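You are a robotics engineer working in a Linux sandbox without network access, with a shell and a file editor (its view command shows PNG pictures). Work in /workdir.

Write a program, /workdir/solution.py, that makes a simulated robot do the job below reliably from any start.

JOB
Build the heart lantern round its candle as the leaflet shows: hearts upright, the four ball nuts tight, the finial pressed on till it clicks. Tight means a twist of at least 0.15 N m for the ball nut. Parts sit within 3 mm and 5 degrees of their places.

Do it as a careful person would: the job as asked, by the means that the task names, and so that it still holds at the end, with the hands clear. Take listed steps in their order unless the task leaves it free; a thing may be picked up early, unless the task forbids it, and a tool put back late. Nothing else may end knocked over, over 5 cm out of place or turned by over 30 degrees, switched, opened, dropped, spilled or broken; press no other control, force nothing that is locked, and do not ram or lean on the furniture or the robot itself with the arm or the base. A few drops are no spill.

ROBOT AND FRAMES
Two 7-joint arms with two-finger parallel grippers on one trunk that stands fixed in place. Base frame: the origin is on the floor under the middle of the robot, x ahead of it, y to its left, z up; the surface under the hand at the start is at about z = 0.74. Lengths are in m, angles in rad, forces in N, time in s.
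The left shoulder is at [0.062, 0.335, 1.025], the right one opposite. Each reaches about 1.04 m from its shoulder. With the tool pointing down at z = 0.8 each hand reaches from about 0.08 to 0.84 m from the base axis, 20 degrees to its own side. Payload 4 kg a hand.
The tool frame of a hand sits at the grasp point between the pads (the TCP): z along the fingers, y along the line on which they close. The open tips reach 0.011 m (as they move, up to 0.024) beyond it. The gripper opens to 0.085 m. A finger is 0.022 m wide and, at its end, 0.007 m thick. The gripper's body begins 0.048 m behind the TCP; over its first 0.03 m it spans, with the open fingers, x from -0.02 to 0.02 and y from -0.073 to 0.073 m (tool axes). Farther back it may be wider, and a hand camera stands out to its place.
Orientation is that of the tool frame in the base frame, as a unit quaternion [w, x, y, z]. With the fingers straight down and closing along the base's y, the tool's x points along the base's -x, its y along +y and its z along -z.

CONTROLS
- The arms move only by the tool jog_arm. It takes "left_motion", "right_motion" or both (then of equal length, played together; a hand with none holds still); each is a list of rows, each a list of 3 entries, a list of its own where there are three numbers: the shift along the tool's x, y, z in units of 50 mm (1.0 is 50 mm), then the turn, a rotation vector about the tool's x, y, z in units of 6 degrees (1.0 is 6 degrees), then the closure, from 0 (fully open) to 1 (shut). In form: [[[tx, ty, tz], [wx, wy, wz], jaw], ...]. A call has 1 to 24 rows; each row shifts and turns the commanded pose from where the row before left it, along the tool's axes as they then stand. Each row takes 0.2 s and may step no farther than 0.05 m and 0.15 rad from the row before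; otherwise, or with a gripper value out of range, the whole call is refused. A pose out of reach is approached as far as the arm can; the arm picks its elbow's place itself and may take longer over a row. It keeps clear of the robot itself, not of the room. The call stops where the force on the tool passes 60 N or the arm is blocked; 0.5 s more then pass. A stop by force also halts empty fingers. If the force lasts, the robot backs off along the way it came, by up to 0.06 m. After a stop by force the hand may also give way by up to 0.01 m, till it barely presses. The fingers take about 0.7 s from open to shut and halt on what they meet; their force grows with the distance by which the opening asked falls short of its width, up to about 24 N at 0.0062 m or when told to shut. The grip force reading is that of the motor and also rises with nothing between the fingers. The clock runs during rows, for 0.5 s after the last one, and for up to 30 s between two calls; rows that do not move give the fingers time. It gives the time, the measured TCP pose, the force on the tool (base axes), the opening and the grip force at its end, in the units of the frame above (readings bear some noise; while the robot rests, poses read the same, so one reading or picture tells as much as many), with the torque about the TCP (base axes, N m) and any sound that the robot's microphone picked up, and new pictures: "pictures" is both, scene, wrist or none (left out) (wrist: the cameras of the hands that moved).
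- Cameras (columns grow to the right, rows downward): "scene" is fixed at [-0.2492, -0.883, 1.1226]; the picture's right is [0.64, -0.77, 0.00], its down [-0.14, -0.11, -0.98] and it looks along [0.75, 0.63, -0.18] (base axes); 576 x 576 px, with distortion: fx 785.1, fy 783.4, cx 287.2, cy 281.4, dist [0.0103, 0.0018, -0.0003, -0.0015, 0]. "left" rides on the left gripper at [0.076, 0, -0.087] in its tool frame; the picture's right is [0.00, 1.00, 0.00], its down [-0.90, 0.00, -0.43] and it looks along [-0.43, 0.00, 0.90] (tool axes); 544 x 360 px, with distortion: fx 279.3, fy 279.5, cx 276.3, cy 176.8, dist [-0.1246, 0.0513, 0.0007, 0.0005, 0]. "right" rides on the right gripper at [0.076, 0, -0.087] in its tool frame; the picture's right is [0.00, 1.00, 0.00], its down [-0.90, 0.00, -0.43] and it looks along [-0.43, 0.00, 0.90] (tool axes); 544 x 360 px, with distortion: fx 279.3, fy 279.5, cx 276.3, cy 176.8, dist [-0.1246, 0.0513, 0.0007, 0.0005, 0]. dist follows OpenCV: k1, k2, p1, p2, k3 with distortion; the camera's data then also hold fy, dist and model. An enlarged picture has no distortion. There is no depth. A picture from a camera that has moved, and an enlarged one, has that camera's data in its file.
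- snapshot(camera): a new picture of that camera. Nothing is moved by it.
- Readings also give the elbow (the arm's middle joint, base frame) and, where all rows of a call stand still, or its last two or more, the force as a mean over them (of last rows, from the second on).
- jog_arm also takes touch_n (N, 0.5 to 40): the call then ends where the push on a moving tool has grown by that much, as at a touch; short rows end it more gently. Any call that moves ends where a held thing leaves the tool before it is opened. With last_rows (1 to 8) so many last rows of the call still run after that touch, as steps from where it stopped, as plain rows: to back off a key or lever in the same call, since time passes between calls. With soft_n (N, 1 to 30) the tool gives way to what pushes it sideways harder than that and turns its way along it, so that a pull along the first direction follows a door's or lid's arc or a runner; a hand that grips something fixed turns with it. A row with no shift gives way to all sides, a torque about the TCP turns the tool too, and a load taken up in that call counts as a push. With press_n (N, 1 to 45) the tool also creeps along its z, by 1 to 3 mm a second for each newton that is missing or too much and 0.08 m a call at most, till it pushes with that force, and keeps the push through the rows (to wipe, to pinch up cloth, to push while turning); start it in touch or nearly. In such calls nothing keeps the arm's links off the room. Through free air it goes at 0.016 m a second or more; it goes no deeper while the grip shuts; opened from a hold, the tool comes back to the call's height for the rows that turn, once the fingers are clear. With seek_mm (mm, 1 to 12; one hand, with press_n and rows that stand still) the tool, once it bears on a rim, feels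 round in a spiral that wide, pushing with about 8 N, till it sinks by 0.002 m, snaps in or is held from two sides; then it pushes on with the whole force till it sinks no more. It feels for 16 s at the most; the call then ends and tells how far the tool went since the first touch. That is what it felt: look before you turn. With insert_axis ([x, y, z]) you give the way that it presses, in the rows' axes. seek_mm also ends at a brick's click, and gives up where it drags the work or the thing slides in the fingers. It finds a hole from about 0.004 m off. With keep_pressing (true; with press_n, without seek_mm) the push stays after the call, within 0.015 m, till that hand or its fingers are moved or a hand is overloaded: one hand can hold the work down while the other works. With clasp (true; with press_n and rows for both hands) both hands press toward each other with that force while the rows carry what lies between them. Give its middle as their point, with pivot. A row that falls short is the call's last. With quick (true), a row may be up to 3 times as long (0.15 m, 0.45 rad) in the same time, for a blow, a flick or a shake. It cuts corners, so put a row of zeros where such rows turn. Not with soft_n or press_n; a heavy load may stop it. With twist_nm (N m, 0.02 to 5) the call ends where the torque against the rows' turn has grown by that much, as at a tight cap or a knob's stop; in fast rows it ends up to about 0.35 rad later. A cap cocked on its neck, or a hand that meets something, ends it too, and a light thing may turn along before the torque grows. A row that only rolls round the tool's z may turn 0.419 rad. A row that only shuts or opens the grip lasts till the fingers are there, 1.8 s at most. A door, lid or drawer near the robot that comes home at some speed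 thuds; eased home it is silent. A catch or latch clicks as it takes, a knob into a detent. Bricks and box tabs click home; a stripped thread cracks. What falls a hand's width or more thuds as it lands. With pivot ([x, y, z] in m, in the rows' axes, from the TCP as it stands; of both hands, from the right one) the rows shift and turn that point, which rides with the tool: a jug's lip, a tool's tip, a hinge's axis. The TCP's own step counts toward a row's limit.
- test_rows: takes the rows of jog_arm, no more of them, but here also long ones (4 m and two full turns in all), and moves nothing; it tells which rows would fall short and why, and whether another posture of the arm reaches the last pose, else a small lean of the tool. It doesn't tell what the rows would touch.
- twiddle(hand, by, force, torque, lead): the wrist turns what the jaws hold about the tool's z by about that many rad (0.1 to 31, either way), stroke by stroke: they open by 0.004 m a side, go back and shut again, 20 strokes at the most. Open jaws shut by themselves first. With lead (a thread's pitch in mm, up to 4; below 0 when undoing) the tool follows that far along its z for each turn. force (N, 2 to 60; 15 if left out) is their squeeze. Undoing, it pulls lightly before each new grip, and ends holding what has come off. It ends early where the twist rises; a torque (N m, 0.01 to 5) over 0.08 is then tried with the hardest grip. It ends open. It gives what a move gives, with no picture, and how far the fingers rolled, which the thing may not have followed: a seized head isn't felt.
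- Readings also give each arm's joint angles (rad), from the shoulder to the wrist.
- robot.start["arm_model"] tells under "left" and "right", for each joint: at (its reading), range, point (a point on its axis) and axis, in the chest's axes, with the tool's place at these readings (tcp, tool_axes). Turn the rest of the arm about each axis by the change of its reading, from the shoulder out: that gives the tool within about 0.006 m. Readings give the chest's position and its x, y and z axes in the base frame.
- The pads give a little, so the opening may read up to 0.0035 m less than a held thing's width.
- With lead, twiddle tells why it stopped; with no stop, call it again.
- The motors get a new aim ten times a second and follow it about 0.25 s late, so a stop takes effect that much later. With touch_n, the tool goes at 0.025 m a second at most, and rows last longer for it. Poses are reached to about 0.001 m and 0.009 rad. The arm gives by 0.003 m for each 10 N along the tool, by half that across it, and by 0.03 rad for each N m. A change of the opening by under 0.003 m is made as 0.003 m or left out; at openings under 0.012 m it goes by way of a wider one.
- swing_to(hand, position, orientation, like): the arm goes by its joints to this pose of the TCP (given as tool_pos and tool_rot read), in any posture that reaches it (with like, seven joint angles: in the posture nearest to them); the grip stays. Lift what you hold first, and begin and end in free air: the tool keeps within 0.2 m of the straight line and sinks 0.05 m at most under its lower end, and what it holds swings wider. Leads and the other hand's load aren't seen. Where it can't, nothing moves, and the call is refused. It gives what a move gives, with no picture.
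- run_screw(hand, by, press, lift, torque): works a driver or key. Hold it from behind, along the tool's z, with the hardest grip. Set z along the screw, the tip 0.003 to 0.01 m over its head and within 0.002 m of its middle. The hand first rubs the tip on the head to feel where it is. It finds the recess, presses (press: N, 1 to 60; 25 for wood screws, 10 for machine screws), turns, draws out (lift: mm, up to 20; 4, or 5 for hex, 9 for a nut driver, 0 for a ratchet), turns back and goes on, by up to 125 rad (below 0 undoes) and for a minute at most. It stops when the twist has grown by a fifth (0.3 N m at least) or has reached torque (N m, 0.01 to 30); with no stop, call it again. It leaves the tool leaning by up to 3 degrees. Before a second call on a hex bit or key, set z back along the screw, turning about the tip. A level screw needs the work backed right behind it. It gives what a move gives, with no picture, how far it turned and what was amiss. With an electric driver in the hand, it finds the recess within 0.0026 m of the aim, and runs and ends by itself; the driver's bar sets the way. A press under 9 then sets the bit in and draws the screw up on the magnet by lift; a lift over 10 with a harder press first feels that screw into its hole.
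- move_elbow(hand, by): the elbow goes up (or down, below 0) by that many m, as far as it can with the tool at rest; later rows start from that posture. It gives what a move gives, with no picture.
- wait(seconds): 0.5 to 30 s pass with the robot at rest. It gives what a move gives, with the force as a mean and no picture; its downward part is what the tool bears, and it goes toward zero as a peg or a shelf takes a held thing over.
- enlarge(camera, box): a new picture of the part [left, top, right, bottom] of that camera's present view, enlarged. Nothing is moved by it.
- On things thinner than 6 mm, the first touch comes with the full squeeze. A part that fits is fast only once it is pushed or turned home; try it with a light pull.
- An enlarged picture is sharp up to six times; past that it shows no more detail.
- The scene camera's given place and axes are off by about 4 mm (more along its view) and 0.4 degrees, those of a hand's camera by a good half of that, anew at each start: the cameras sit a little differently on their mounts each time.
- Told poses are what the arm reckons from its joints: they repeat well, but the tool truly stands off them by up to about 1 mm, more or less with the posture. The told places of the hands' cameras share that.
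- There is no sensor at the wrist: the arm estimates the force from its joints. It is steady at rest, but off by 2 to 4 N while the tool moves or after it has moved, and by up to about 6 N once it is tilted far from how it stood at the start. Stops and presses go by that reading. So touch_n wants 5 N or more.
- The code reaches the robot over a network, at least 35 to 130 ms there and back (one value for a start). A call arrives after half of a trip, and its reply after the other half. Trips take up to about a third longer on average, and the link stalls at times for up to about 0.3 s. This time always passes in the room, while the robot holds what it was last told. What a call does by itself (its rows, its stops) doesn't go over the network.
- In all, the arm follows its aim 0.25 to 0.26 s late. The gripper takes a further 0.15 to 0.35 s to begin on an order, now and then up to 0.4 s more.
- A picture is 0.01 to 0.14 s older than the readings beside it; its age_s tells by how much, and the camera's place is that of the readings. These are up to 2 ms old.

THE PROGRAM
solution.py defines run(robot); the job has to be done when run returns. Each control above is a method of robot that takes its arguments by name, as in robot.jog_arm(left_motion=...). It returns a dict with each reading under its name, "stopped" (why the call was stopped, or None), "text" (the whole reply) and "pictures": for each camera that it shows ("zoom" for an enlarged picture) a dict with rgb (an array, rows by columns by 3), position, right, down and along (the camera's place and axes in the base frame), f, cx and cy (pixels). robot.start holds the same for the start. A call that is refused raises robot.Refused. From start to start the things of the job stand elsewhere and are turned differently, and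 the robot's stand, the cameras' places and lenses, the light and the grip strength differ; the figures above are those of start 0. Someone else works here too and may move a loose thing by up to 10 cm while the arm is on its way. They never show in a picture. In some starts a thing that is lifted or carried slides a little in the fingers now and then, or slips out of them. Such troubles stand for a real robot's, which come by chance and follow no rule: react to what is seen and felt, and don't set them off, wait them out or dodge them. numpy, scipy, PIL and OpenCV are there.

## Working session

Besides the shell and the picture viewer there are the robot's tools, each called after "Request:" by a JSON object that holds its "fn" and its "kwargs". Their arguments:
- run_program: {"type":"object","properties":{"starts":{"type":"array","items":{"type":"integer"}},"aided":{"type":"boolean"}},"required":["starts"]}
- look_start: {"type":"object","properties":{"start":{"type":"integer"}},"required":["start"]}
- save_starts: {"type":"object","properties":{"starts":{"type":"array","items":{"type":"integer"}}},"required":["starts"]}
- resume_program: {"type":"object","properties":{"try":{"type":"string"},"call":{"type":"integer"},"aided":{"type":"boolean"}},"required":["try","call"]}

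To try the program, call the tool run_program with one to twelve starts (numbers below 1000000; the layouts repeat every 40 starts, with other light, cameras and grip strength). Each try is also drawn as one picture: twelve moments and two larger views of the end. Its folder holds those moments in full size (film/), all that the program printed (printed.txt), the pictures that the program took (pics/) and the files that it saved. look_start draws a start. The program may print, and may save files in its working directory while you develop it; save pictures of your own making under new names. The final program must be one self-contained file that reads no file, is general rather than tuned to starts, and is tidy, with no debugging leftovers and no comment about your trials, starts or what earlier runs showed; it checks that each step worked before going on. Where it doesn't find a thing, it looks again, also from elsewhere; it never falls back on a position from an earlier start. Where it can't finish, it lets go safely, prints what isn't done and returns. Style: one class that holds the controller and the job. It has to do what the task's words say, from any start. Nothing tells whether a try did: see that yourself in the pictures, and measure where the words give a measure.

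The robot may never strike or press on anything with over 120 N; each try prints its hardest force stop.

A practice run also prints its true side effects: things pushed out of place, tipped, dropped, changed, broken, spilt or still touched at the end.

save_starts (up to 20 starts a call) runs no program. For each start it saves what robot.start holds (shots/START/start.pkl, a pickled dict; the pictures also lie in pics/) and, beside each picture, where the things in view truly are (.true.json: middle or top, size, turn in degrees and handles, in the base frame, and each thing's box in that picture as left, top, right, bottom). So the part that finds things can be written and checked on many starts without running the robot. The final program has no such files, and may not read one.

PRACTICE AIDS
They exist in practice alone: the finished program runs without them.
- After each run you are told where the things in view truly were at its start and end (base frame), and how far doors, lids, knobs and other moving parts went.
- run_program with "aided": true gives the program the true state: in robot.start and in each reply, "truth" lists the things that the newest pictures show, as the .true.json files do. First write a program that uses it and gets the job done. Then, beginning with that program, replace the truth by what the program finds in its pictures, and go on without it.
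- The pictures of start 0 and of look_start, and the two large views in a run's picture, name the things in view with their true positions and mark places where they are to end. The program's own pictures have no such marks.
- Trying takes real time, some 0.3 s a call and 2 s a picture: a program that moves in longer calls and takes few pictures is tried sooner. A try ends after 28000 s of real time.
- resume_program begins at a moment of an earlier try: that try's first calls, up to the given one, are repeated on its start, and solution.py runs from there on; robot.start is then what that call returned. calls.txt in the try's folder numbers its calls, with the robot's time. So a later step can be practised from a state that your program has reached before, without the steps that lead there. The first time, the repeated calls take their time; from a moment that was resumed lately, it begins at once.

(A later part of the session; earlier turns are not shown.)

```bash
cd /workdir && cat src/10_head.py src/20_kit.py
```

```text
"""Builds the heart lantern round its candle, step by step as the leaflet shows."""

from itertools import product
from types import SimpleNamespace

import cv2
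import numpy as np
from scipy.ndimage import grey_erosion, map_coordinates
from scipy.optimize import differential_evolution, least_squares
from scipy.spatial.transform import Rotation

MM = 0.001
DEG = np.pi / 180
UP = np.array([0.0, 0.0, 1.0])
TABLE = 0.74
HANDS = ("left", "right")
OTHER = {"left": "right", "right": "left"}
ALL_ROUND = np.arange(24) * np.pi / 12
QUARTERS = np.arange(4) * np.pi / 2


# ---------------------------------------------------------------- geometry

def turn(vector):
    return cv2.Rodrigues(np.array(vector, float))[0]


def turn_of(matrix):
    return Rotation.from_matrix(matrix[:3, :3]).as_rotvec()


def frame(place=(0, 0, 0), rotation=None, yaw=0.0):
    pose = np.eye(4)
    pose[:3, :3] = turn(yaw * UP) if rotation is None else rotation
    pose[:3, 3] = place
    return pose


def inverse(pose):
    return frame(-pose[:3, :3].T @ pose[:3, 3], pose[:3, :3].T)


def apply(pose, points):
    return np.asarray(points) @ pose[:3, :3].T + pose[:3, 3]


def raised(pose, height):
    return frame(height * UP) @ pose


def backed(pose, way):
    """A tool pose drawn back along the fingers."""
    return pose @ frame(-way * UP)


def yaw_of(pose):
    return np.arctan2(pose[1, 0], pose[0, 0])


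def tilt_of(pose):
    return np.arccos(np.clip(pose[2, 2], -1, 1))


def wrap(angle, period=2 * np.pi):
    return (angle + period / 2) % period - period / 2


def apart(a, b):
    """Level distance between two poses."""
    return np.linalg.norm(a[:2, 3] - b[:2, 3])


def gap(a, b):
    """The distance and the angle between two poses."""
    return np.linalg.norm(a[:3, 3] - b[:3, 3]), np.linalg.norm(turn_of(inverse(a) @ b))


def blend(a, b, part):
    """The pose that lies part of the way from a to b."""
    change = inverse(a) @ b
    return a @ frame(part * change[:3, 3], turn(part * turn_of(change)))


def align(a, b):
    """The smallest rotation that turns direction a into direction b."""
    axis = np.cross(a, b)
    size = np.linalg.norm(axis)
    return turn(axis / max(size, 1e-12) * np.arctan2(size, np.dot(a, b)))


def downward(place, yaw=0.0, pitch=0.0):
    """A tool pose with the fingers down; a positive pitch lowers the camera's side."""
    return frame(place, turn(yaw * UP) @ turn([0, np.pi - pitch, 0]))


def disc(radius, z=0.0, x=0.0, y=0.0, count=48):
    angle = np.arange(count) * 2 * np.pi / count
    return np.column_stack([x + radius * np.cos(angle), y + radius * np.sin(angle),
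                            np.full(count, z)]) * MM


def drum(radius, height):
    """A cylinder with chamfered rims."""
    return np.vstack([disc(radius - 1), disc(radius, 1), disc(radius, height - 1), disc(radius - 1, height)])


def corners(xs, ys, zs):
    return lattice(xs, ys, zs) * MM


def square(half, z=0.0, x=0.0, y=0.0):
    return corners((x - half, x + half), (y - half, y + half), (z,))


def ball(radius, count=500):
    z = (2 * np.arange(count) + 1) / count - 1
    angle, ring = np.arange(count) * np.pi * (3 - 5 ** 0.5), np.sqrt(1 - z * z)
    return np.column_stack([ring * np.cos(angle), ring * np.sin(angle), z]) * radius * MM


def block(xs, ys, zs, rounding=0.0):
    """A solid between these bounds (mm), its upright edges rounded: (middle, half size, rounding)."""
    low, high = np.sort([xs, ys, zs], axis=1).T * MM
    return (low + high) / 2, (high - low) / 2, rounding * MM


def pillar(half, zs, rounded=False):
    return block((-half, half), (-half, half), zs, half if rounded else 0.0)


def filling(solid, spacing=0.009):
    """Points all over a solid's surface."""
    middle, half, rounding = solid
    points = lattice(*[np.linspace(-h, h, int(2 * h / spacing) + 2) for h in half])
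    points = points[(abs(points) > half - 1e-9).any(1)]
    if rounding:
        points[:, :2] *= rounding / np.maximum(np.hypot(*points[:, :2].T), rounding)[:, None]
    return points + middle


def distance(points, pose, solid):
    """Signed distance of points from a solid that stands at pose."""
    middle, half, rounding = solid
    out = abs(apply(inverse(pose), points) - middle) - half
    flat = out[..., :2] + rounding
    side = np.linalg.norm(np.maximum(flat, 0), axis=-1) + np.minimum(flat.max(-1), 0) - rounding
    return (np.hypot(np.maximum(side, 0), np.maximum(out[..., 2], 0))
            + np.minimum(np.maximum(side, out[..., 2]), 0))


def shadowed(eye, points, pose, solid, margin):
    """Which points a solid hides from the eye."""
    middle, half, _ = solid
    start = apply(inverse(pose), eye) - middle
    ray = apply(inverse(pose), points) - middle - start + 1e-12
    a, b = (-half - margin - start) / ray, (half + margin - start) / ray
    enter, leave = np.minimum(a, b).max(-1), np.maximum(a, b).min(-1)
    return (enter < leave) & (leave > 0) & (enter < 1 - 3 * margin / np.linalg.norm(ray, axis=-1))


def span(reach, step):
    """Steps from -reach to reach."""
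    return np.arange(-round(reach / step), round(reach / step) + 1) * step


def lattice(*axes):
    """All points with their coordinates from these ranges."""
    return np.stack(np.meshgrid(*axes, indexing="ij"), -1).reshape(-1, len(axes))


def steepest(layers):
    """The gradient, as a complex number, of whichever layer changes the most at each place."""
    slopes = np.array([np.gradient(layer, axis=0) + 1j * np.gradient(layer, axis=1) for layer in layers])
    return np.take_along_axis(slopes, abs(slopes).argmax(0)[None], 0)[0]


def trace(clouds, flats, spacing):
    """Points and short tangents along the joint outline of convex clouds; flats are their images."""
    rings = [cv2.convexHull(np.float32(flat), returnPoints=False)[:, 0] for flat in flats]
    rings = [np.r_[ring, ring[0]] for ring in rings]
    points, tangents = [], []
    for cloud, flat, ring in zip(clouds, flats, rings):
        run = np.r_[0, np.cumsum(np.linalg.norm(np.diff(flat[ring], axis=0), axis=1))]
        count = int(np.clip(run[-1] / spacing, 12, 600))
        along = (np.arange(count) + 0.5) / count * run[-1]
        here, ahead, behind = (
            np.column_stack([np.interp((along + offset) % run[-1], run, values)
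                             for values in np.hstack([cloud, flat])[ring].T]) for offset in (0, 0.3, -0.3))
        free = np.ones(count, bool)
        for other, hull in zip(flats, rings):
            if other is not flat:
                side, way = np.diff(other[hull], axis=0), here[:, None, 3:] - other[hull[:-1]]
                free &= (side[:, 0] * way[..., 1] < side[:, 1] * way[..., 0]).any(1)
        points.append(here[free, :3])
        tangents.append((ahead - behind)[free, :3])
    return np.vstack(points), np.vstack(tangents)


# ---------------------------------------------------------------- the gripper

OPENING = 0.0853
CAMERA = frame([0.0757, 0, -0.0866], turn([0, -25.5 * DEG, 0]) @ turn(90 * DEG * UP))


def tip_reach(width):
    """How far the fingertips reach beyond the TCP at this opening."""
    return np.sqrt(0.0575 ** 2 - (width / 2 - 0.0057) ** 2) - 0.033


def hand_solids(width):
    """The fingers, palm, cameras and wrist, in the tool frame."""
    pad, tip = width / 2 / MM, tip_reach(width) / MM
    knuckle = 64 + 10 * width / OPENING
    solids = [block((-21, 21), (-43, 43), (-103, -48)), pillar(39, (-220, -103), True),
              block((-56, -32), (-18, 18), (-121, -82)), block((30, 100), (-14, 14), (-125, -86)),
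              block((30, 82), (-47, 47), (-173, -148)), pillar(47, (-350, -220), True)]
    for side in (-1, 1):
        for half, inner, outer, zs in ((11, pad, pad + 7.5, (tip - 38, tip)),
                                       (11, pad + 7, pad + 14, (tip - 38, tip - 6)),
                                       (20, max(pad - 4, 1), pad + 14, (tip - 68, tip - 38)),
                                       (14, pad, min(pad + 36, knuckle), (tip - 62, tip - 38)),
                                       (14, 35, knuckle, (-98, tip - 62))):
            solids.append(block((-half, half), (side * inner, side * outer), zs))
    return solids


def pinch(height, width, yaw, pitch):
    """The tool pose, from a round thing's middle, that takes it there with the fingertips clear of the ground."""
    room, slope = height - 1.5 * MM, abs(np.sin(pitch))
    inset = min(0.011, 0.4 * room / max(slope, 0.01))
    depth = min((room - inset * slope) / np.cos(pitch), 0.0055)
    return downward([0, 0, 0], yaw, pitch) @ frame([np.sign(pitch) * (inset - 0.011), 0, depth - tip_reach(width)])

# ---------------------------------------------------------------- the kit (mm)
# A part's origin is the middle of its foot; a nut's is the middle of its ball, and the
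# finial's lies between its lobes. A post's grooves face its +x and +y, a panel's front its -y.

CORNERS = [(-55, -55), (55, -55), (55, 55), (-55, 55)]
PANELS = ("red panel", "pink panel")
PANEL = [block((-50.5, 50.5), (-2, 2), (0, 128))]
SOLIDS = {
    "leaflet": [block((-3, 40), (-215, 215), (0, 303))],
    "post rack": [block((-140, 140), (-115, 115), (0, 15))],
    "panel rack": [block((-150, 150), (-125, 125), (0, 30))],
    "base": [pillar(72, (0, 18))],
    "cup": [pillar(27, (0, 29), True)],
    "candle": [pillar(20, (0, 70), True), pillar(5, (70, 89), True)],
    "post": [pillar(5, (0, 12)), pillar(9, (12, 141)), pillar(3, (141, 156), True)],
    "red panel": PANEL,
    "pink panel": PANEL,
    "roof": [pillar(72, (0, 8)), pillar(34, (8, 14)), pillar(20, (14, 34))],
    "nut": [pillar(12, (-9, 12), True)],
    "finial": [block((-18, 18), (-7, 7), (-20, 8)), pillar(8, (-30, -20), True),
               pillar(3, (-39, -30), True)],
}

# Outlines to be found in pictures: (clouds of points whose convex hulls make up the shape, colour,
# +1 where the inside has more of that colour, -1 where it has less, 0 where either may be).
LOBE = np.vstack([ball(1) * [8.7, 7, 11.6] @ turn([0, -25.5 * DEG, 0]) + [0.0082, 0, -0.0033], -0.0244 * UP])
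LOBES = [LOBE, LOBE * [-1, 1, 1]]
LEAN = turn([0, 31 * DEG, 0])
COLLAR = np.vstack([disc(8, -30), disc(8, -27), disc(4, -24)])
POST_TOP = [corners(xs, ys, (141,)) for xs, ys in (((-9, 9), (-9, -2.6)), ((-9, -2.6), (-8.9, 9)),
                                                   ((-3, 4), (-3, 4)), ((2.6, 9), (2.6, 9)))]
PANEL_OUTLINE = ([([corners((-50.5, 50.5), (-2, 2), (6, 128))], "red", 1)]
                 + [([corners((x,), (-2, 2), (6, 128))], "red", 0) for x in (-50.5, 50.5)])
PANEL_ENDS = {side: [([corners((side * 50.5, side * 20), (-2, 2), (6, 128))], "red", 1),
                     ([corners((side * 50.5,), (-1.2, 1.2), (6,))], "red", 0),
                     ([corners((side * 50.5,), (-1.2, 1.2), (128,))], "any", 0)] for side in (-1, 1)}
OUTLINES = {
    "table": [([corners((0, 40), (-300, 300), (0,))], "white", 1)],
    "leaflet": [([corners((0, 60), (-210, 210), (0,)) @ LEAN], "white", 1)],
    "post rack": [([corners((-140, 140), (-115, 115), (15,))], "warm", 1)],
    "panel rack": [([corners((-150, 150), (-125, 125), (30,))], "warm", 1)],
    "base": [([square(72, 18)], "white", 1), ([disc(27.6, 18)], "white", -1)]
    + [([square(5.3, 18, x, y)], "white", -1) for x, y in CORNERS],
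    "roof": [([square(72, 8)], "white", 1)] + [([disc(3.6, 8, x, y)], "white", -1) for x, y in CORNERS],
    "cup": [([disc(26, 29)], "any", 0), ([disc(22, 29)], "any", 0), ([drum(27, 29)], "any", 0)],
    "candle": [([disc(19, 70)], "any", 0), ([drum(20, 70)], "any", 0)],
    "post": [(POST_TOP, "any", 0), ([corners((-9, 9), (-9, 9), (12, 141))], "any", 0)],
    "red panel": PANEL_OUTLINE,
    "pink panel": PANEL_OUTLINE,
    "stud": [([np.vstack([disc(3), disc(3, 5.5), disc(2, 7)])], "warm", 1)],
    "nut": [([ball(11.7)], "red", 1)],
    "finial": [(LOBES + [COLLAR, np.vstack([disc(4, -24), disc(4, -14)])], "red", 1)],
}

# Things that may fall over: how high their middle then lies, how far it is from their foot, and their outlines.
LYING = {"post": (9, 76.5), "candle": (20, 35), "red panel": (2, 64), "pink panel": (2, 64)}
FALLEN = {
    "post": [([corners((-9, 9), (-9, 9), (12, 141)), corners((-5, 5), (-5, 5), (0, 13)),
               np.vstack([disc(3, 140), disc(3, 156)])], "any", 0)],
    "candle": [([drum(20, 70), np.vstack([disc(2, 69), disc(4.5, 77), disc(1, 89)])], "any", 0)],
    **dict.fromkeys(PANELS, [([corners((-50.5, 50.5), (-2, 2), (0, 128))], "red", 1)]),
}

# Points near a panel's rim at which the fingertips may take it, and how wide they come.
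RIM = [(x, z) for x in np.linspace(-32, 32, 5) for z in np.linspace(18, 110, 6) if abs(x) == 32 or abs(z - 64) == 46]
RIM_OPENING = 0.034

# Points inside the hearts of the panels.
HEART = np.array([(x, 0, z) for x, z in ((-11, 6), (-7, 8), (-12, 1), (-6, 3), (-6, -4), (0, 0), (0, -5), (0, -10),
                                         (6, -4), (6, 3), (12, 1), (7, 8), (11, 6))]) * MM
HEARTS = {"red panel": 2 * HEART + 0.073 * UP,
          "pink panel": np.vstack([HEART + np.array([x, 0, z]) * MM for x, z in ((-17, 99), (17, 70), (-17, 41))])}

# How things rest on a level surface, the yaws (degrees) to try, and the least match that counts.
STANCES = {"leaflet": frame(rotation=LEAN), "nut": frame([0, 0, 0.009]),
           "finial": frame([0, 0, 0.007], turn([92.3 * DEG, 0, 0]))}
YAWS = {"leaflet": range(-24, 25, 2), "post rack": range(-30, 31, 2), "panel rack": range(-30, 31, 2),
        "base": range(-45, 45, 3), "roof": range(-45, 45, 3), "finial": range(0, 360, 10)}
MATCH = {"table": 0.15, "leaflet": 0.2, "post rack": 0.45, "panel rack": 0.45, "cup": 0.4}
UPRIGHT_YAWS = {"candle": (0,), "post": range(0, 90, 10), **dict.fromkeys(PANELS, range(0, 180, 3))}
PLAY = {"cup": (3, 3, 0, 0, 0, 0), "candle": (3, 3, 0, 0, 0, 0), "nut": (3, 3, 0, 0, 0, 0),
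        "finial": (3, 3, 0, 0, 0, 6), "post": (3, 3, 0, 0, 0, 2), "red panel": (2, 2, 0, 0, 0, 1),
        "pink panel": (2, 2, 0, 0, 0, 1)}
GIRTHS = {"base": 46.7, "cup": 54, "candle": 40, "post": 18, "red panel": 4, "pink panel": 4, "roof": 39, "nut": 24,
          "finial": (35.2, 14, 46.7)}
# How far a thing may swing (degrees), shift and sink in the fingers.
SLIDES = {"nut": (0, 3, 6), "red panel": (13, 1.2, 38), "pink panel": (13, 1.2, 38)}
COLOURS = {"white": [(0, 0.3, 0.7)], "warm": [(1, 0, -1)], "red": [(1, -1.6, 0.6)], "any": np.eye(3)}


def tipped(tilt):
    """The pose of a nut that lies on its side, its hole toward +x."""
    return frame([0, 0, 0.0113], turn([0, -tilt, 0]))


def middle_of(kind, pose):
    """The frame halfway along the body of a post, the candle or a panel."""
    return pose @ frame(LYING[kind][1] * MM * UP)


def lying(kind, slope=0.0):
    """The pose of a fallen thing with its middle over the origin and its top toward -y."""
    height, middle = np.array(LYING[kind]) * MM
    return frame((height + 0.9 * middle * abs(np.sin(slope))) * UP, turn([np.pi / 2 - slope, 0, 0])) @ frame(-middle * UP)


def across(kind, shift, yaw, lean):
    """A hold across a post or candle that lies, so far from its middle toward its top."""
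    radius, middle = np.array(LYING[kind]) * MM
    return frame((middle + shift) * UP, turn([-np.pi / 2, 0, 0])) @ pinch(radius, 2 * radius, yaw, lean)


def rim_hold(x, z, swing, flip, lean=0.0):
    """A hold on a panel with the fingertips at a point (mm) of its face, the hand swung from the top
    toward +x and leant out of the panel's plane."""
    return (frame([x * MM, 0, z * MM], turn([0, swing, 0])) @ frame(0.012 * UP, turn([lean, 0, 0]))
            @ downward((tip_reach(0.004) - 0.012) * UP, flip))


def fallen(kind, pose):
    return kind in FALLEN and tilt_of(pose) > 5 * DEG


def outlines_of(kind, pose):
    return (FALLEN if fallen(kind, pose) else OUTLINES)[kind]


def play_of(kind, pose):
    """How far (mm, degrees) a resting thing may be from where it seems to be."""
    return np.array(PLAY[kind] if kind in PLAY and not fallen(kind, pose) else (3, 3, 0, 0, 0, 2))


def skin(kind):
    """Points all over a thing."""
    return np.vstack([filling(solid) for solid in SOLIDS[kind]])


def girth(kind, hold):
    """How wide a thing is between the fingers; hold is the tool's pose in its frame."""
    return np.broadcast_to(GIRTHS[kind], 3)[abs(hold[:3, 1]).argmax()] * MM


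def opening(kind, hold):
    """How wide the fingers have to be on their way to a hold."""
    aside = abs(hold[1, 3]) if kind in PANELS else 0
    return girth(kind, hold) + max(0.017, 2 * aside + 0.007)


def settled(kind, hold):
    """The hold as it is once a thing with flat faces has come to lie between the pads."""
    if kind not in ("post", "red panel", "pink panel"):
        return hold
    grip = inverse(hold)
    normal = grip[:3, abs(grip[1, :3]).argmax()]
    grip = frame(rotation=align(normal, [0, np.sign(normal[1]), 0])) @ grip
    return inverse(frame([0, -grip[1, 3], 0]) @ grip)


class Trouble(Exception):
    """A step didn't work out."""


class Stuck(Trouble):
    """A step didn't work out, and another try wouldn't help."""
```

```bash
cd /workdir && cat src/30_motion.py
```

```text
class LanternBuilder:
    """The controller and the job."""

    def __init__(self, robot):
        self.robot = robot
        self.reading = dict(robot.start)
        self.bias = {hand: np.zeros(3) for hand in HANDS}
        self.aim = {hand: self.tool(hand) for hand in HANDS}
        self.jaw = {hand: 0.0 for hand in HANDS}
        self.mount = {hand: np.eye(4) for hand in HANDS}
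        self.seen = dict(self.aim)
        self.held = {hand: None for hand in HANDS}
        self.things = []
        self.fixtures = []
        self.wall = np.inf
        self.done = []
        chest = frame(self.reading["chest position"], np.array(self.reading["chest axes"]).T)
        model = self.reading["arm_model"]
        self.shoulder = {hand: apply(chest, model[hand]["point"][1]) for hand in HANDS}
        chain = np.array(model["left"]["point"][1::2] + [model["left"]["tcp"]])
        self.links = np.linalg.norm(np.diff(chain, axis=0), axis=1)

    # ------------------------------------------------------------ readings

    def call(self, control, **arguments):
        reply = getattr(self.robot, control)(**arguments)
        self.reading.update(reply)
        return reply

    def tool(self, hand):
        w, x, y, z = self.reading[hand + "_tool_rot"]
        return frame(self.reading[hand + "_tool_pos"] + self.bias[hand], Rotation.from_quat([x, y, z, w]).as_matrix())

    def width(self, hand):
        return self.reading[hand + "_grip_width"]

    def force(self, hand):
        return np.array(self.reading[hand + "_contact_force"])

    # ------------------------------------------------------------ reach and room

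    def stretch(self, hand, pose):
        """From the shoulder to the wrist."""
        return apply(pose, -self.links[2] * UP) - self.shoulder[hand]

    def posture(self, hand, pose):
        """The joint angles that reach a pose with the elbow up."""
        upper, fore = self.links[:2]
        way = self.stretch(hand, pose)
        length = np.clip(np.linalg.norm(way), upper - fore + MM, upper + fore - MM)
        heading = np.arctan2(way[1], way[0])
        bend = np.arccos((length ** 2 - upper ** 2 - fore ** 2) / (2 * upper * fore))
        lift = (np.arctan2(np.hypot(*way[:2]), way[2])
                - np.arccos((upper ** 2 + length ** 2 - fore ** 2) / (2 * upper * length)))
        wrist = (turn(heading * UP) @ turn([0, lift + bend, 0])).T @ pose[:3, :3]
        side = 1 if hand == "left" else -1
        return np.array([-side * heading, lift, 0, bend, side * np.arctan2(wrist[1, 2], wrist[0, 2]),
                         tilt_of(wrist), side * np.arctan2(-wrist[2, 1], wrist[2, 0])])

    def slack(self, hand, pose):
        """How much farther the wrist could reach."""
        return self.links[:2].sum() - 0.011 - np.linalg.norm(self.stretch(hand, pose))

    def reaches(self, hand, pose):
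        wrist = backed(pose, self.links[2])[:2, 3]
        if self.slack(hand, pose) < 0 or wrist[0] < 0.15 or np.linalg.norm(wrist - self.shoulder[OTHER[hand]][:2]) < 0.17:
            return False
        joints = abs(self.posture(hand, pose))
        return joints[3] < 2.3 and joints[4] < 2.0 and 0.3 < joints[5] < 1.9 and joints[6] < 2.65

    def strain(self, hand, pose):
        """How awkward a pose is for the wrist: rolled far, nearly straight, bent far, or near the wall or the trunk."""
        sway, bend, roll = abs(self.posture(hand, pose)[4:])
        least = min(bend, self.posture(hand, raised(pose, 0.08))[5] + 0.1)
        x, y, _ = backed(pose, self.links[2])[:3, 3]
        near = max(6 * (y - self.wall + 0.16), 3 * (0.25 - x))
        return 0.02 * roll + 0.5 * np.maximum([roll - 2.3, 0.55 - least, bend - 1.7, sway - 1.6, near], 0).sum()

    def leaned(self, hand, pose):
        """The pose with the wrist leant toward the shoulder, or set more upright, as far as the arm demands."""
        for _ in range(60):
            sway, bend = abs(self.posture(hand, pose)[4:6])
            if self.slack(hand, pose) < 0:
                axis = np.cross(pose[:3, 2], pose[:3, 3] - self.shoulder[hand])
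            elif (sway > 2.05 or not 0.28 < bend < 1.95) and tilt_of(pose) < 150 * DEG:
                axis = np.cross(pose[:3, 2], -UP)
            else:
                break
            pose = frame(pose[:3, 3], turn(axis / np.linalg.norm(axis) * DEG) @ pose[:3, :3])
        return pose

    def obstacles(self, without=()):
        """(pose, solid) of all that stands about."""
        skipped = [*without, *self.held.values()]
        return self.fixtures + [(thing.pose, solid) for thing in self.things
                                if not thing.lost and not any(thing is other for other in skipped)
                                for solid in SOLIDS[thing.kind]]

    def body(self, width, thing=None):
        """Points on the hand and on what it holds, also once that has slid down, in the tool frame."""
        points = [filling(solid) for solid in hand_solids(width)]
        if thing:
            points += [apply(raised(thing.grip, slide), skin(thing.kind)) for slide in (0, 0.02)]
        return np.vstack(points)

    def clearance(self, poses, body, without=(), enough=0.03):
        """The least distance between a body at these poses and the things about."""
        points = np.vstack([apply(pose, body) for pose in poses])
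        least = enough
        for pose, solid in self.obstacles(without):
            middle, size = apply(pose, solid[0]), abs(pose[:3, :3]) @ solid[1] + enough
            near = points[points[:, 2] < middle[2] + size[2]]
            near = near[(abs(near - middle) < size).all(1)]
            if len(near):
                least = min(least, distance(near, pose, solid).min())
        return least

    # ------------------------------------------------------------ moving

    def between(self, hand, start, goal, step):
        """Poses from start to goal; the wrist rolls the way that its joint allows."""
        def split(pose):
            lean = align(-UP, pose[:3, 2])
            return np.r_[pose[:3, 3], turn_of(lean), yaw_of(lean.T @ pose[:3, :3])]

        first, change = split(start), split(goal) - split(start)
        short = wrap(change[6])
        for roll in (short, short - np.copysign(2 * np.pi, short)):
            change[6] = roll
            count = int(max(np.linalg.norm(change[:3]) / step,
                            (np.linalg.norm(change[3:6]) + abs(roll)) / min(0.13, 6 * step))) + 1
            path = [frame(p[:3], turn(p[3:6]) @ turn(p[6] * UP) @ np.diag([1, -1, -1]))
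                    for p in first + np.outer(np.arange(1, count + 1) / count, change)]
            wrist = [self.reading[hand + "_joint angles"][6]]
            wrist += [self.posture(hand, pose)[6] for pose in path]
            if abs(short) < 0.1 or abs(np.unwrap(wrist)[-1]) < np.pi:
                break
        return path

    def follow(self, hand, path, rest=0, **options):
        """Runs through the poses; gives the last reply."""
        rows, first = [], self.aim[hand]
        last = first
        for pose in list(path) + [path[-1]] * rest:
            change = inverse(last) @ pose
            shift, spin = change[:3, 3], turn_of(change)
            parts = int(max(np.linalg.norm(shift) / 0.0495, np.linalg.norm(spin) / 0.148)) + 1
            rows += [[(turn(-spin * k / parts) @ shift / parts / 0.05).tolist(),
                      (spin / parts / (6 * DEG)).tolist(), self.jaw[hand]] for k in range(parts)]
            last = pose
        for row in range(0, len(rows), 24):
            reply = self.call("jog_arm", **{hand + "_motion": rows[row:row + 24]}, **options)
            if reply["stopped"]:
                break
        if reply["stopped"]:
            way = last[:3, 3] - first[:3, 3]
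            last = blend(first, last, (self.tool(hand) - first)[:3, 3] @ way / max(way @ way, 1e-9))
        shift, spin = gap(last, self.tool(hand))
        self.aim[hand] = self.tool(hand) if shift > 0.008 or spin > 3 * DEG or "press_n" in options else last
        self.check_hold(hand, reply)
        return reply

    def check_hold(self, hand, reply):
        """Notices when the held thing has slipped from the fingers."""
        thing = self.held[hand]
        gone = self.width(hand) < MM or "left the tool" in (reply["stopped"] or "")
        if thing and gone and self.jaw[hand] == 1 and not thing.built:
            thing.pose, thing.lost, self.held[hand] = self.aim[hand] @ thing.grip, True, None
            raise Trouble(f"the {thing.kind} slipped from the fingers")

    def move(self, hand, goal, step=0.03, rest=0, **options):
        return self.follow(hand, self.between(hand, self.aim[hand], goal, step), rest, **options)

    def route(self, hand, start, goal, body):
        """Poses from over the start to over the goal, off the wall and at the lowest height that clears everything."""
        for height in np.arange(max(start[2, 3], goal[2, 3]), 1.2, 0.02):
            over = [raised(pose, height - pose[2, 3]) for pose in (start, goal)]
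            across = [self.leaned(hand, pose) for pose in over[:1] + self.between(hand, *over, 0.04)]
            across = [frame([0, min(0, self.wall - 0.02 - apply(pose, body)[:, 1].max()), 0]) @ pose for pose in across]
            low = apart(start, goal) > 0.04 and min(apply(pose, body)[:, 2].min() for pose in across) < TABLE + 0.115
            if not low and self.clearance(across, body) > 0.016:
                return over, across[1:]
        raise Trouble(f"there is no free way for the {hand} hand")

    def raise_elbow(self, hand):
        """Rolling the tool swings the elbow out, toward the wall or the other arm."""
        aside = np.cross(self.stretch(hand, self.aim[hand]), UP)
        swung = abs((self.reading[hand + "_elbow"] - self.shoulder[hand]) @ aside) > 0.08 * np.linalg.norm(aside)
        if swung and self.posture(hand, self.aim[hand])[1] > 0.1:
            self.call("move_elbow", hand=hand, by=0.2)

    def travel(self, hand, goal):
        """Up, across and down to the goal."""
        start, thing = self.aim[hand], self.held[hand]
        over, across = self.route(hand, start, goal, self.body(self.width(hand), thing))
        legs = [self.between(hand, start, over[0], 0.035), across, over[1:] + self.between(hand, over[1], goal, 0.03)]
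        for leg in legs:
            leg = np.array([self.leaned(hand, pose) for pose in leg])
            if abs(leg[-1] - self.aim[hand]).max() < 1e-6:
                continue
            spin = sum(gap(a, b)[1] for a, b in zip(leg, leg[1:]))
            for piece in np.array_split(leg, int(spin / 0.75) + 1 if hand == "left" else 1):
                if self.follow(hand, piece, rest=1)["stopped"]:
                    raise Trouble(f"the {hand} hand was stopped on its way")
                self.raise_elbow(hand)
        shift, spin = gap(self.leaned(hand, goal), self.tool(hand))
        if shift > 0.008 or spin > 3 * DEG:
            raise Trouble(f"the {hand} hand didn't get to its place")

    def approach(self, hand, pose):
        """Goes as near to a pose as the wall and the things under it allow."""
        body = self.body(self.width(hand))
        pose = frame([0, min(0, self.wall - 0.025 - apply(pose, body)[:, 1].max()), 0]) @ pose
        while pose[2, 3] < 1.15 and self.clearance([self.leaned(hand, pose)], body) < 0.018:
            pose = raised(pose, 0.02)
        self.travel(hand, pose)

    def set_jaw(self, hand, width):
        """Opens or shuts the fingers; gives the opening that they come to."""
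        self.jaw[hand] = float(np.clip(1 - width / OPENING, 0, 1))
        self.follow(hand, [self.aim[hand]])
        return self.width(hand)

    def use(self, hand):
        """Takes the other hand out of the way."""
        self.park(OTHER[hand])

    def park(self, hand):
        self.travel(hand, downward([0.45, 1.15 * self.shoulder[hand][1], 1.08], np.pi))
```

```bash
cd /workdir && cat src/40_vision.py
```

```text
    # ------------------------------------------------------------ pictures

    def view_of(self, hand, picture):
        axes = np.column_stack([picture["right"], picture["down"], picture["along"]])
        told = frame(picture["position"], Rotation.from_matrix(axes).as_matrix())
        return SimpleNamespace(
            hand=hand, rgb=np.asarray(picture["rgb"], np.float32), told=told, eye=told @ self.mount[hand],
            tool=told @ inverse(CAMERA), width=self.width(hand), layers={},
            focus=np.array([picture["f"], picture.get("fy", picture["f"])]),
            middle=np.array([picture["cx"], picture["cy"]]), bend=np.array(picture.get("dist", [0] * 5)))

    def heed(self, view):
        """A picture tells the tool's place more finely than the readings; the aim is drawn toward it."""
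        hand = view.hand
        self.seen[hand] = view.tool
        self.bias[hand] = view.tool[:3, 3] - self.reading[hand + "_tool_pos"]
        shift, spin = gap(self.aim[hand], view.tool)
        self.aim[hand] = blend(self.aim[hand], view.tool, 1 if shift > 1.5 * MM or spin > DEG else 0.3)
        return view

    def look(self, hand):
        return self.heed(self.view_of(hand, self.call("snapshot", camera=hand)["pictures"][hand]))

    def look_at(self, hand, points, margin=0.006):
        """A picture of the hand's camera, enlarged round the points."""
        whole = self.view_of(hand, self.robot.start["pictures"][hand])
        eye = self.tool(hand) @ CAMERA @ self.mount[hand]
        size = np.array(whole.rgb.shape[1::-1])
        around = np.vstack([points + margin * way for way in (*np.eye(3), *-np.eye(3))])
        pixels = np.clip(self.project(whole, around, eye), 0, size)
        half = np.clip((np.ptp(pixels, axis=0) / size).max(), 1 / 6, 1) * size / 2
        middle = np.clip((pixels.min(0) + pixels.max(0)) / 2, half, size - half)
        box = [int(round(value)) for value in (*(middle - half), *(middle + half))]
        return self.heed(self.view_of(hand, self.call("enlarge", camera=hand, box=box)["pictures"]["zoom"]))

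    @staticmethod
    def project(view, points, eye=None, bent=True):
        local = apply(inverse(view.eye if eye is None else eye), points)
        x, y = np.moveaxis(np.clip(local[..., :2] / np.maximum(local[..., 2:], MM), -3, 3), -1, 0)
        k1, k2, p1, p2, k3 = view.bend * bent
        r2 = x * x + y * y
        gain = 1 + r2 * (k1 + r2 * (k2 + r2 * k3))
        return np.stack([x * gain + 2 * p1 * x * y + p2 * (r2 + 2 * x * x),
                         y * gain + 2 * p2 * x * y + p1 * (r2 + 2 * y * y)], -1) * view.focus + view.middle

    @staticmethod
    def layers(view, colour):
        if colour not in view.layers:
            view.layers[colour] = [cv2.GaussianBlur(view.rgb @ np.float32(mix), (0, 0), 0.9)
                                   for mix in COLOURS[colour]]
        return view.layers[colour]

    def visible(self, view, points, covers=()):
        """Which points are in the picture, behind neither the fingers nor the given solids."""
        pixels, size = self.project(view, points), np.array(view.rgb.shape[1::-1])
        seen = ((pixels > 3) & (pixels < size - 4)).all(-1)
        for solid in hand_solids(view.width)[6:] + hand_solids(view.width)[:1]:
            seen[seen] = ~shadowed(view.eye[:3, 3], points[seen], view.tool, solid, 1.5 * MM)
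        for pose, solid in covers:
            seen[seen] = ~shadowed(view.eye[:3, 3], points[seen], pose, solid, 0.7 * MM)
        return seen

    # ------------------------------------------------------------ fitting outlines to pictures

    def contour(self, view, clouds, pose, covers, spacing):
        """The points of an outline that are in view, their pixels, and the outline's direction in the picture."""
        clouds = [apply(pose, cloud) for cloud in clouds]
        points, tangents = trace(clouds, [self.project(view, cloud, bent=False) for cloud in clouds], spacing)
        seen = slice(None) if covers is None else self.visible(view, points, covers)
        pixels = self.project(view, points[seen])
        along = self.project(view, (points + tangents)[seen]) - pixels
        return points[seen], pixels, along / np.maximum(np.linalg.norm(along, axis=1), 1e-9)[:, None]

    def edges(self, view, outlines, pose, reach, covers):
        """Looks across the outlines for edges: rows of point, normal, pixel found, scale, strength."""
        rows = [np.zeros((0, 9))]
        for clouds, colour, sense in outlines:
            points, pixels, along = self.contour(view, clouds, pose, covers, 5)
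            if not len(points):
                continue
            normals = along[:, ::-1] * [1, -1]
            scale = apply(inverse(view.eye), points)[:, 2] / view.focus[0]
            extent = np.ceil(max(reach / np.median(scale), 2.5))
            steps = np.arange(-extent - 1.5, extent + 1.6, 0.5)
            across = pixels[:, None] + steps[:, None] * normals[:, None]
            profile = np.array([
                sum(map_coordinates(layer, (across + k * along[:, None]).T[::-1], order=1, mode="nearest").T
                    for k in (-1.5, 0, 1.5)) / 3 for layer in self.layers(view, colour)])
            slope, steps = profile[..., :-4] - profile[..., 4:], steps[2:-2]
            slope = (slope * sense if sense else abs(slope)).max(0)
            peaks = (slope[:, 1:-1] >= slope[:, :-2]) & (slope[:, 1:-1] > slope[:, 2:])
            liking = peaks * np.sqrt(np.maximum(slope[:, 1:-1], 0)) * np.exp(-(steps[1:-1] / extent) ** 2)
            best, row = liking.argmax(1) + 1, np.arange(len(points))
            low, top, high = (slope[row, best + k] for k in (-1, 0, 1))
            offset = steps[best] + 0.25 * np.clip((low - high) / np.minimum(low - 2 * top + high, -1e-6), -1, 1)
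            rows.append(np.column_stack([apply(inverse(pose), points), normals, pixels + offset[:, None] * normals,
                                         scale, top * (liking.max(1) > 0)]))
        return np.vstack(rows)

    def fit(self, views, outlines, pose, play, pivot=None, reach=0.004, covers=(), calibrate=False):
        """Fits outlines to pictures. play is how far (mm, degrees) the pose may be off along and about
        the pivot's axes. Gives the pose and the share of the outline in view that was found."""
        pivot = frame(pose[:3, 3]) if pivot is None else pivot
        play = np.r_[play, [2.5, 2.5, 2.5, 0.3, 0.3, 0.3] if calibrate else [0] * 6] * np.repeat([MM, DEG] * 2, 3)
        free, relative = play > 0, inverse(pivot) @ pose

        def unpack(values):
            change = np.zeros(12)
            change[free] = values * play[free]
            return pivot @ frame(change[:3], turn(change[3:6])) @ relative, frame(change[6:9], turn(change[9:]))

        def misses(values, found):
            trial, mount = unpack(values)
            return np.concatenate([
                ((self.project(view, apply(trial, rows[:, :3]), view.told @ mount if calibrate else None)
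                  - rows[:, 5:7]) * rows[:, 3:5]).sum(1) * rows[:, 7] for view, rows in zip(views, found)])

        def cost(values, found, slop):
            miss = misses(values, found) / slop
            return np.r_[np.sign(miss) * np.sqrt(np.log1p(miss ** 2) * 40 * len(views) / len(miss)), values]

        values = np.zeros(free.sum())
        for extent in np.geomspace(reach, 0.8 * MM, 5):
            rows = [self.edges(view, outlines, pose, extent, covers) for view in views]
            found = [part[part[:, 8] > 5] for part in rows]
            if sum(map(len, found)) < 8:
                return pose, 0.0
            values = least_squares(cost, values, args=(found, extent / 3), max_nfev=12).x
            pose, mount = unpack(values)
            if calibrate:
                self.mount[views[0].hand] = mount
                for view in views:
                    view.eye = view.told @ mount
        tolerance = np.maximum(0.5 * MM, 0.8 * np.concatenate([part[:, 7] for part in found]))
        return pose, np.sum(abs(misses(values, found)) < tolerance) / sum(map(len, rows))

    def edge_maps(self, view, colour, sense, shrink):
        """For each of 16 directions, where the shrunk picture has an edge that runs that way."""
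        slope = steepest([cv2.resize(layer, None, fx=shrink, fy=shrink, interpolation=cv2.INTER_AREA).T
                          for layer in self.layers(view, colour)]).T
        ridge = np.maximum(abs(slope) - 0.8 * cv2.GaussianBlur(abs(slope), (0, 0), 2.5), 0)
        facing = np.sin(np.angle(slope) - np.arange(16)[:, None, None] * np.pi / 8)
        maps = ridge ** 2 / (ridge ** 2 + 2.5) * np.maximum(facing * sense if sense else abs(facing), 0) ** 8
        return np.array([np.pad(cv2.dilate(layer, np.ones((3, 3))) + 0.2 * layer, 1) / 1.2 for layer in np.float32(maps)])

    def match(self, views, outlines, poses, shifts, cell, covers=None):
        """How much of the outlines lies within a cell of an edge, in enlarged pictures: for each pose and shift."""
        shifts = np.broadcast_to(np.float32(shifts), (len(poses), *np.shape(shifts)[-2:]))
        scores, weights = np.zeros(shifts.shape[:2]), np.full((len(poses), 1), 1e-9)
        for view in views:
            pixel = np.linalg.norm(view.eye[:3, 3] - poses[0][:3, 3]) / view.focus[0]
            shrink = min(1.5 * pixel / cell, 1)
            lens = np.array([[view.focus[0], 0, view.middle[0] + 0.5], [0, view.focus[1], view.middle[1] + 0.5],
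                             [0, 0, 1]]) * [[shrink], [shrink], [1]] @ view.eye[:3, :3].T
            maps = {kind: self.edge_maps(view, *kind, shrink) for kind in {outline[1:] for outline in outlines}}
            for (k, pose), (clouds, *kind) in product(enumerate(poses), outlines):
                points, _, along = self.contour(view, clouds, pose, covers, max(2.5 * cell / pixel, 6))
                way = np.rint(np.arctan2(along[:, 1], along[:, 0]) * 8 / np.pi).astype(int) % 16
                x, y, z = np.float32(lens @ (points - view.eye[:3, 3]).T)[:, None] + np.float32(
                    lens @ shifts[k].T)[..., None]
                layers = maps[tuple(kind)]
                found = layers[way, np.int32(np.clip(y / z + 1, 0, layers.shape[1] - 1)),
                               np.int32(np.clip(x / z + 1, 0, layers.shape[2] - 1))]
                scores[k] += found.sum(1) / np.sqrt(len(points) + 1)
                weights[k] += len(points) / np.sqrt(len(points) + 1)
        return scores / weights

    def redness(self, view):
        """For each pixel: 1 where it is red, below 0 where it isn't, and 0 on the fingers and on known things."""
        field = np.where(self.layers(view, "red")[0] > 0.12 * view.rgb.sum(-1), 1, -0.5).astype(np.float32)
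        known = [(thing.pose, solid) for thing in self.things for solid in SOLIDS[thing.kind]
                 if not (thing.lost or thing.kind.endswith(("rack", "base")))]
        for pose, (middle, half, _) in known + [(view.tool, solid) for solid in hand_solids(view.width)[6:]]:
            points = apply(pose, middle + lattice(*[(-1, 1)] * 3) * (half + 0.003))
            if apply(inverse(view.eye), points)[:, 2].min() > 0.01:
                cv2.fillConvexPoly(field, cv2.convexHull(np.int32(self.project(view, points, bent=False))), 0)
        return cv2.GaussianBlur(field, (0, 0), 2)

    def fit_red_patch(self, views, place):
        """The pose, if any, near a place at which a panel covers the red that nothing else explains."""
        fields = [self.redness(view) for view in views]
        face = lattice(np.linspace(-47, 47, 10), [0], np.linspace(-61, 61, 12)) * MM

        def loss(values):
            middles, turns = values[:3].T, Rotation.from_rotvec(values[3:].T).as_matrix()
            points = middles[:, None] + face @ turns.transpose(0, 2, 1)
            total = 3000 * np.maximum(self.surface(points) - points[..., 2], 0).mean(1)
            for view, field in zip(views, fields):
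                sight = view.eye[:3, 3] - middles
                area = abs((sight * turns[:, :, 1]).sum(1)) / np.linalg.norm(sight, axis=1) ** 3
                total -= area * cv2.remap(field, np.float32(self.project(view, points)), None, cv2.INTER_LINEAR).mean(1)
            return total

        bounds = [(at - 0.2, at + 0.2) for at in place] + [(TABLE, TABLE + 0.2)] + [(-2.2, 2.2)] * 3
        best = differential_evolution(loss, bounds, strategy="rand1bin", maxiter=250, popsize=25, tol=0.003,
                                      mutation=(0.3, 0.8), recombination=0.9, seed=0, polish=False,
                                      updating="deferred", vectorized=True)
        return [frame(best.x[:3], turn(best.x[3:])) @ frame(-0.064 * UP)] if best.fun < -0.5 else []

    def face_up(self, views, kind, pose):
        """Which way round a panel lies within its outline, by its hearts; None if they aren't seen."""
        poses = [pose @ frame(0.064 * UP, np.diag([x, x * z, z])) @ frame(-0.064 * UP) for x in (1, -1) for z in (1, -1)]
        fields = [self.redness(view) for view in views]
        red = [np.mean([cv2.remap(field, np.float32(self.project(view, apply(pose, HEARTS[kind])))[None], None,
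                                  cv2.INTER_LINEAR) for view, field in zip(views, fields)]) for pose in poses]
        return poses[np.argmin(red)] if min(red) < 0.3 else None

    def search(self, views, outlines, stance, yaws, low, high, covers=(), cell=0.002):
        """Tries outlines, posed as in stance and turned by each yaw, all over a level area.
        Gives the places, how well each matches, and the best yaw for each."""
        outlines = [([apply(stance, cloud) for cloud in clouds], *rest) for clouds, *rest in outlines
                    if rest[0] == outlines[0][1]]
        traces = [trace(clouds, [cloud[:, :2] / cell for cloud in clouds], 1) for clouds, _, _ in outlines]
        size = int(max(np.hypot(*points[:, :2].T).max() for points, _ in traces) / cell) + 2
        xs, ys = (np.arange(a - size * cell, b + size * cell, cell) for a, b in zip(low, high))
        grid = np.stack(np.meshgrid(xs, ys, [traces[0][0][:, 2].mean()], indexing="ij"), -1)[:, :, 0]
        _, colour, sense = outlines[0]
        field, weight = 0, 0
        for view in views:
            pixels = np.float32(self.project(view, grid))
            seen = cv2.resize(np.float32(self.visible(view, grid[::3, ::3], covers)), grid.shape[1::-1])
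            slope = steepest([cv2.GaussianBlur(cv2.remap(layer, pixels, None, cv2.INTER_LINEAR,
                                                         borderMode=cv2.BORDER_REPLICATE), (0, 0), 0.9)
                              for layer in self.layers(view, colour)])
            field = field + seen * abs(slope) / (abs(slope) + 4) * np.exp(1j * np.angle(slope) * (1 if sense else 2))
            weight = weight + seen
        field = field / np.maximum(weight, 1)
        scores = []
        for yaw in yaws:
            kernel = np.zeros((2 * size + 1,) * 2, complex)
            for (points, tangents), (_, _, sense) in zip(traces, outlines):
                place = (points[:, 0] + 1j * points[:, 1]) * np.exp(1j * yaw) / cell + size * (1 + 1j)
                inward = np.exp(1j * (np.arctan2(tangents[:, 1], tangents[:, 0]) + yaw + np.pi / 2))
                np.add.at(kernel, (np.rint(place.real).astype(int), np.rint(place.imag).astype(int)),
                          inward * sense if sense else inward ** 2)
            kernel /= sum(len(points) for points, _ in traces)
            scores.append(sum(cv2.matchTemplate(np.float32(part(field)), np.float32(part(kernel)), cv2.TM_CCORR)
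                              for part in (np.real, np.imag)))
        return grid[size:-size, size:-size, :2], np.max(scores, 0), np.array(yaws)[np.argmax(scores, 0)]
```

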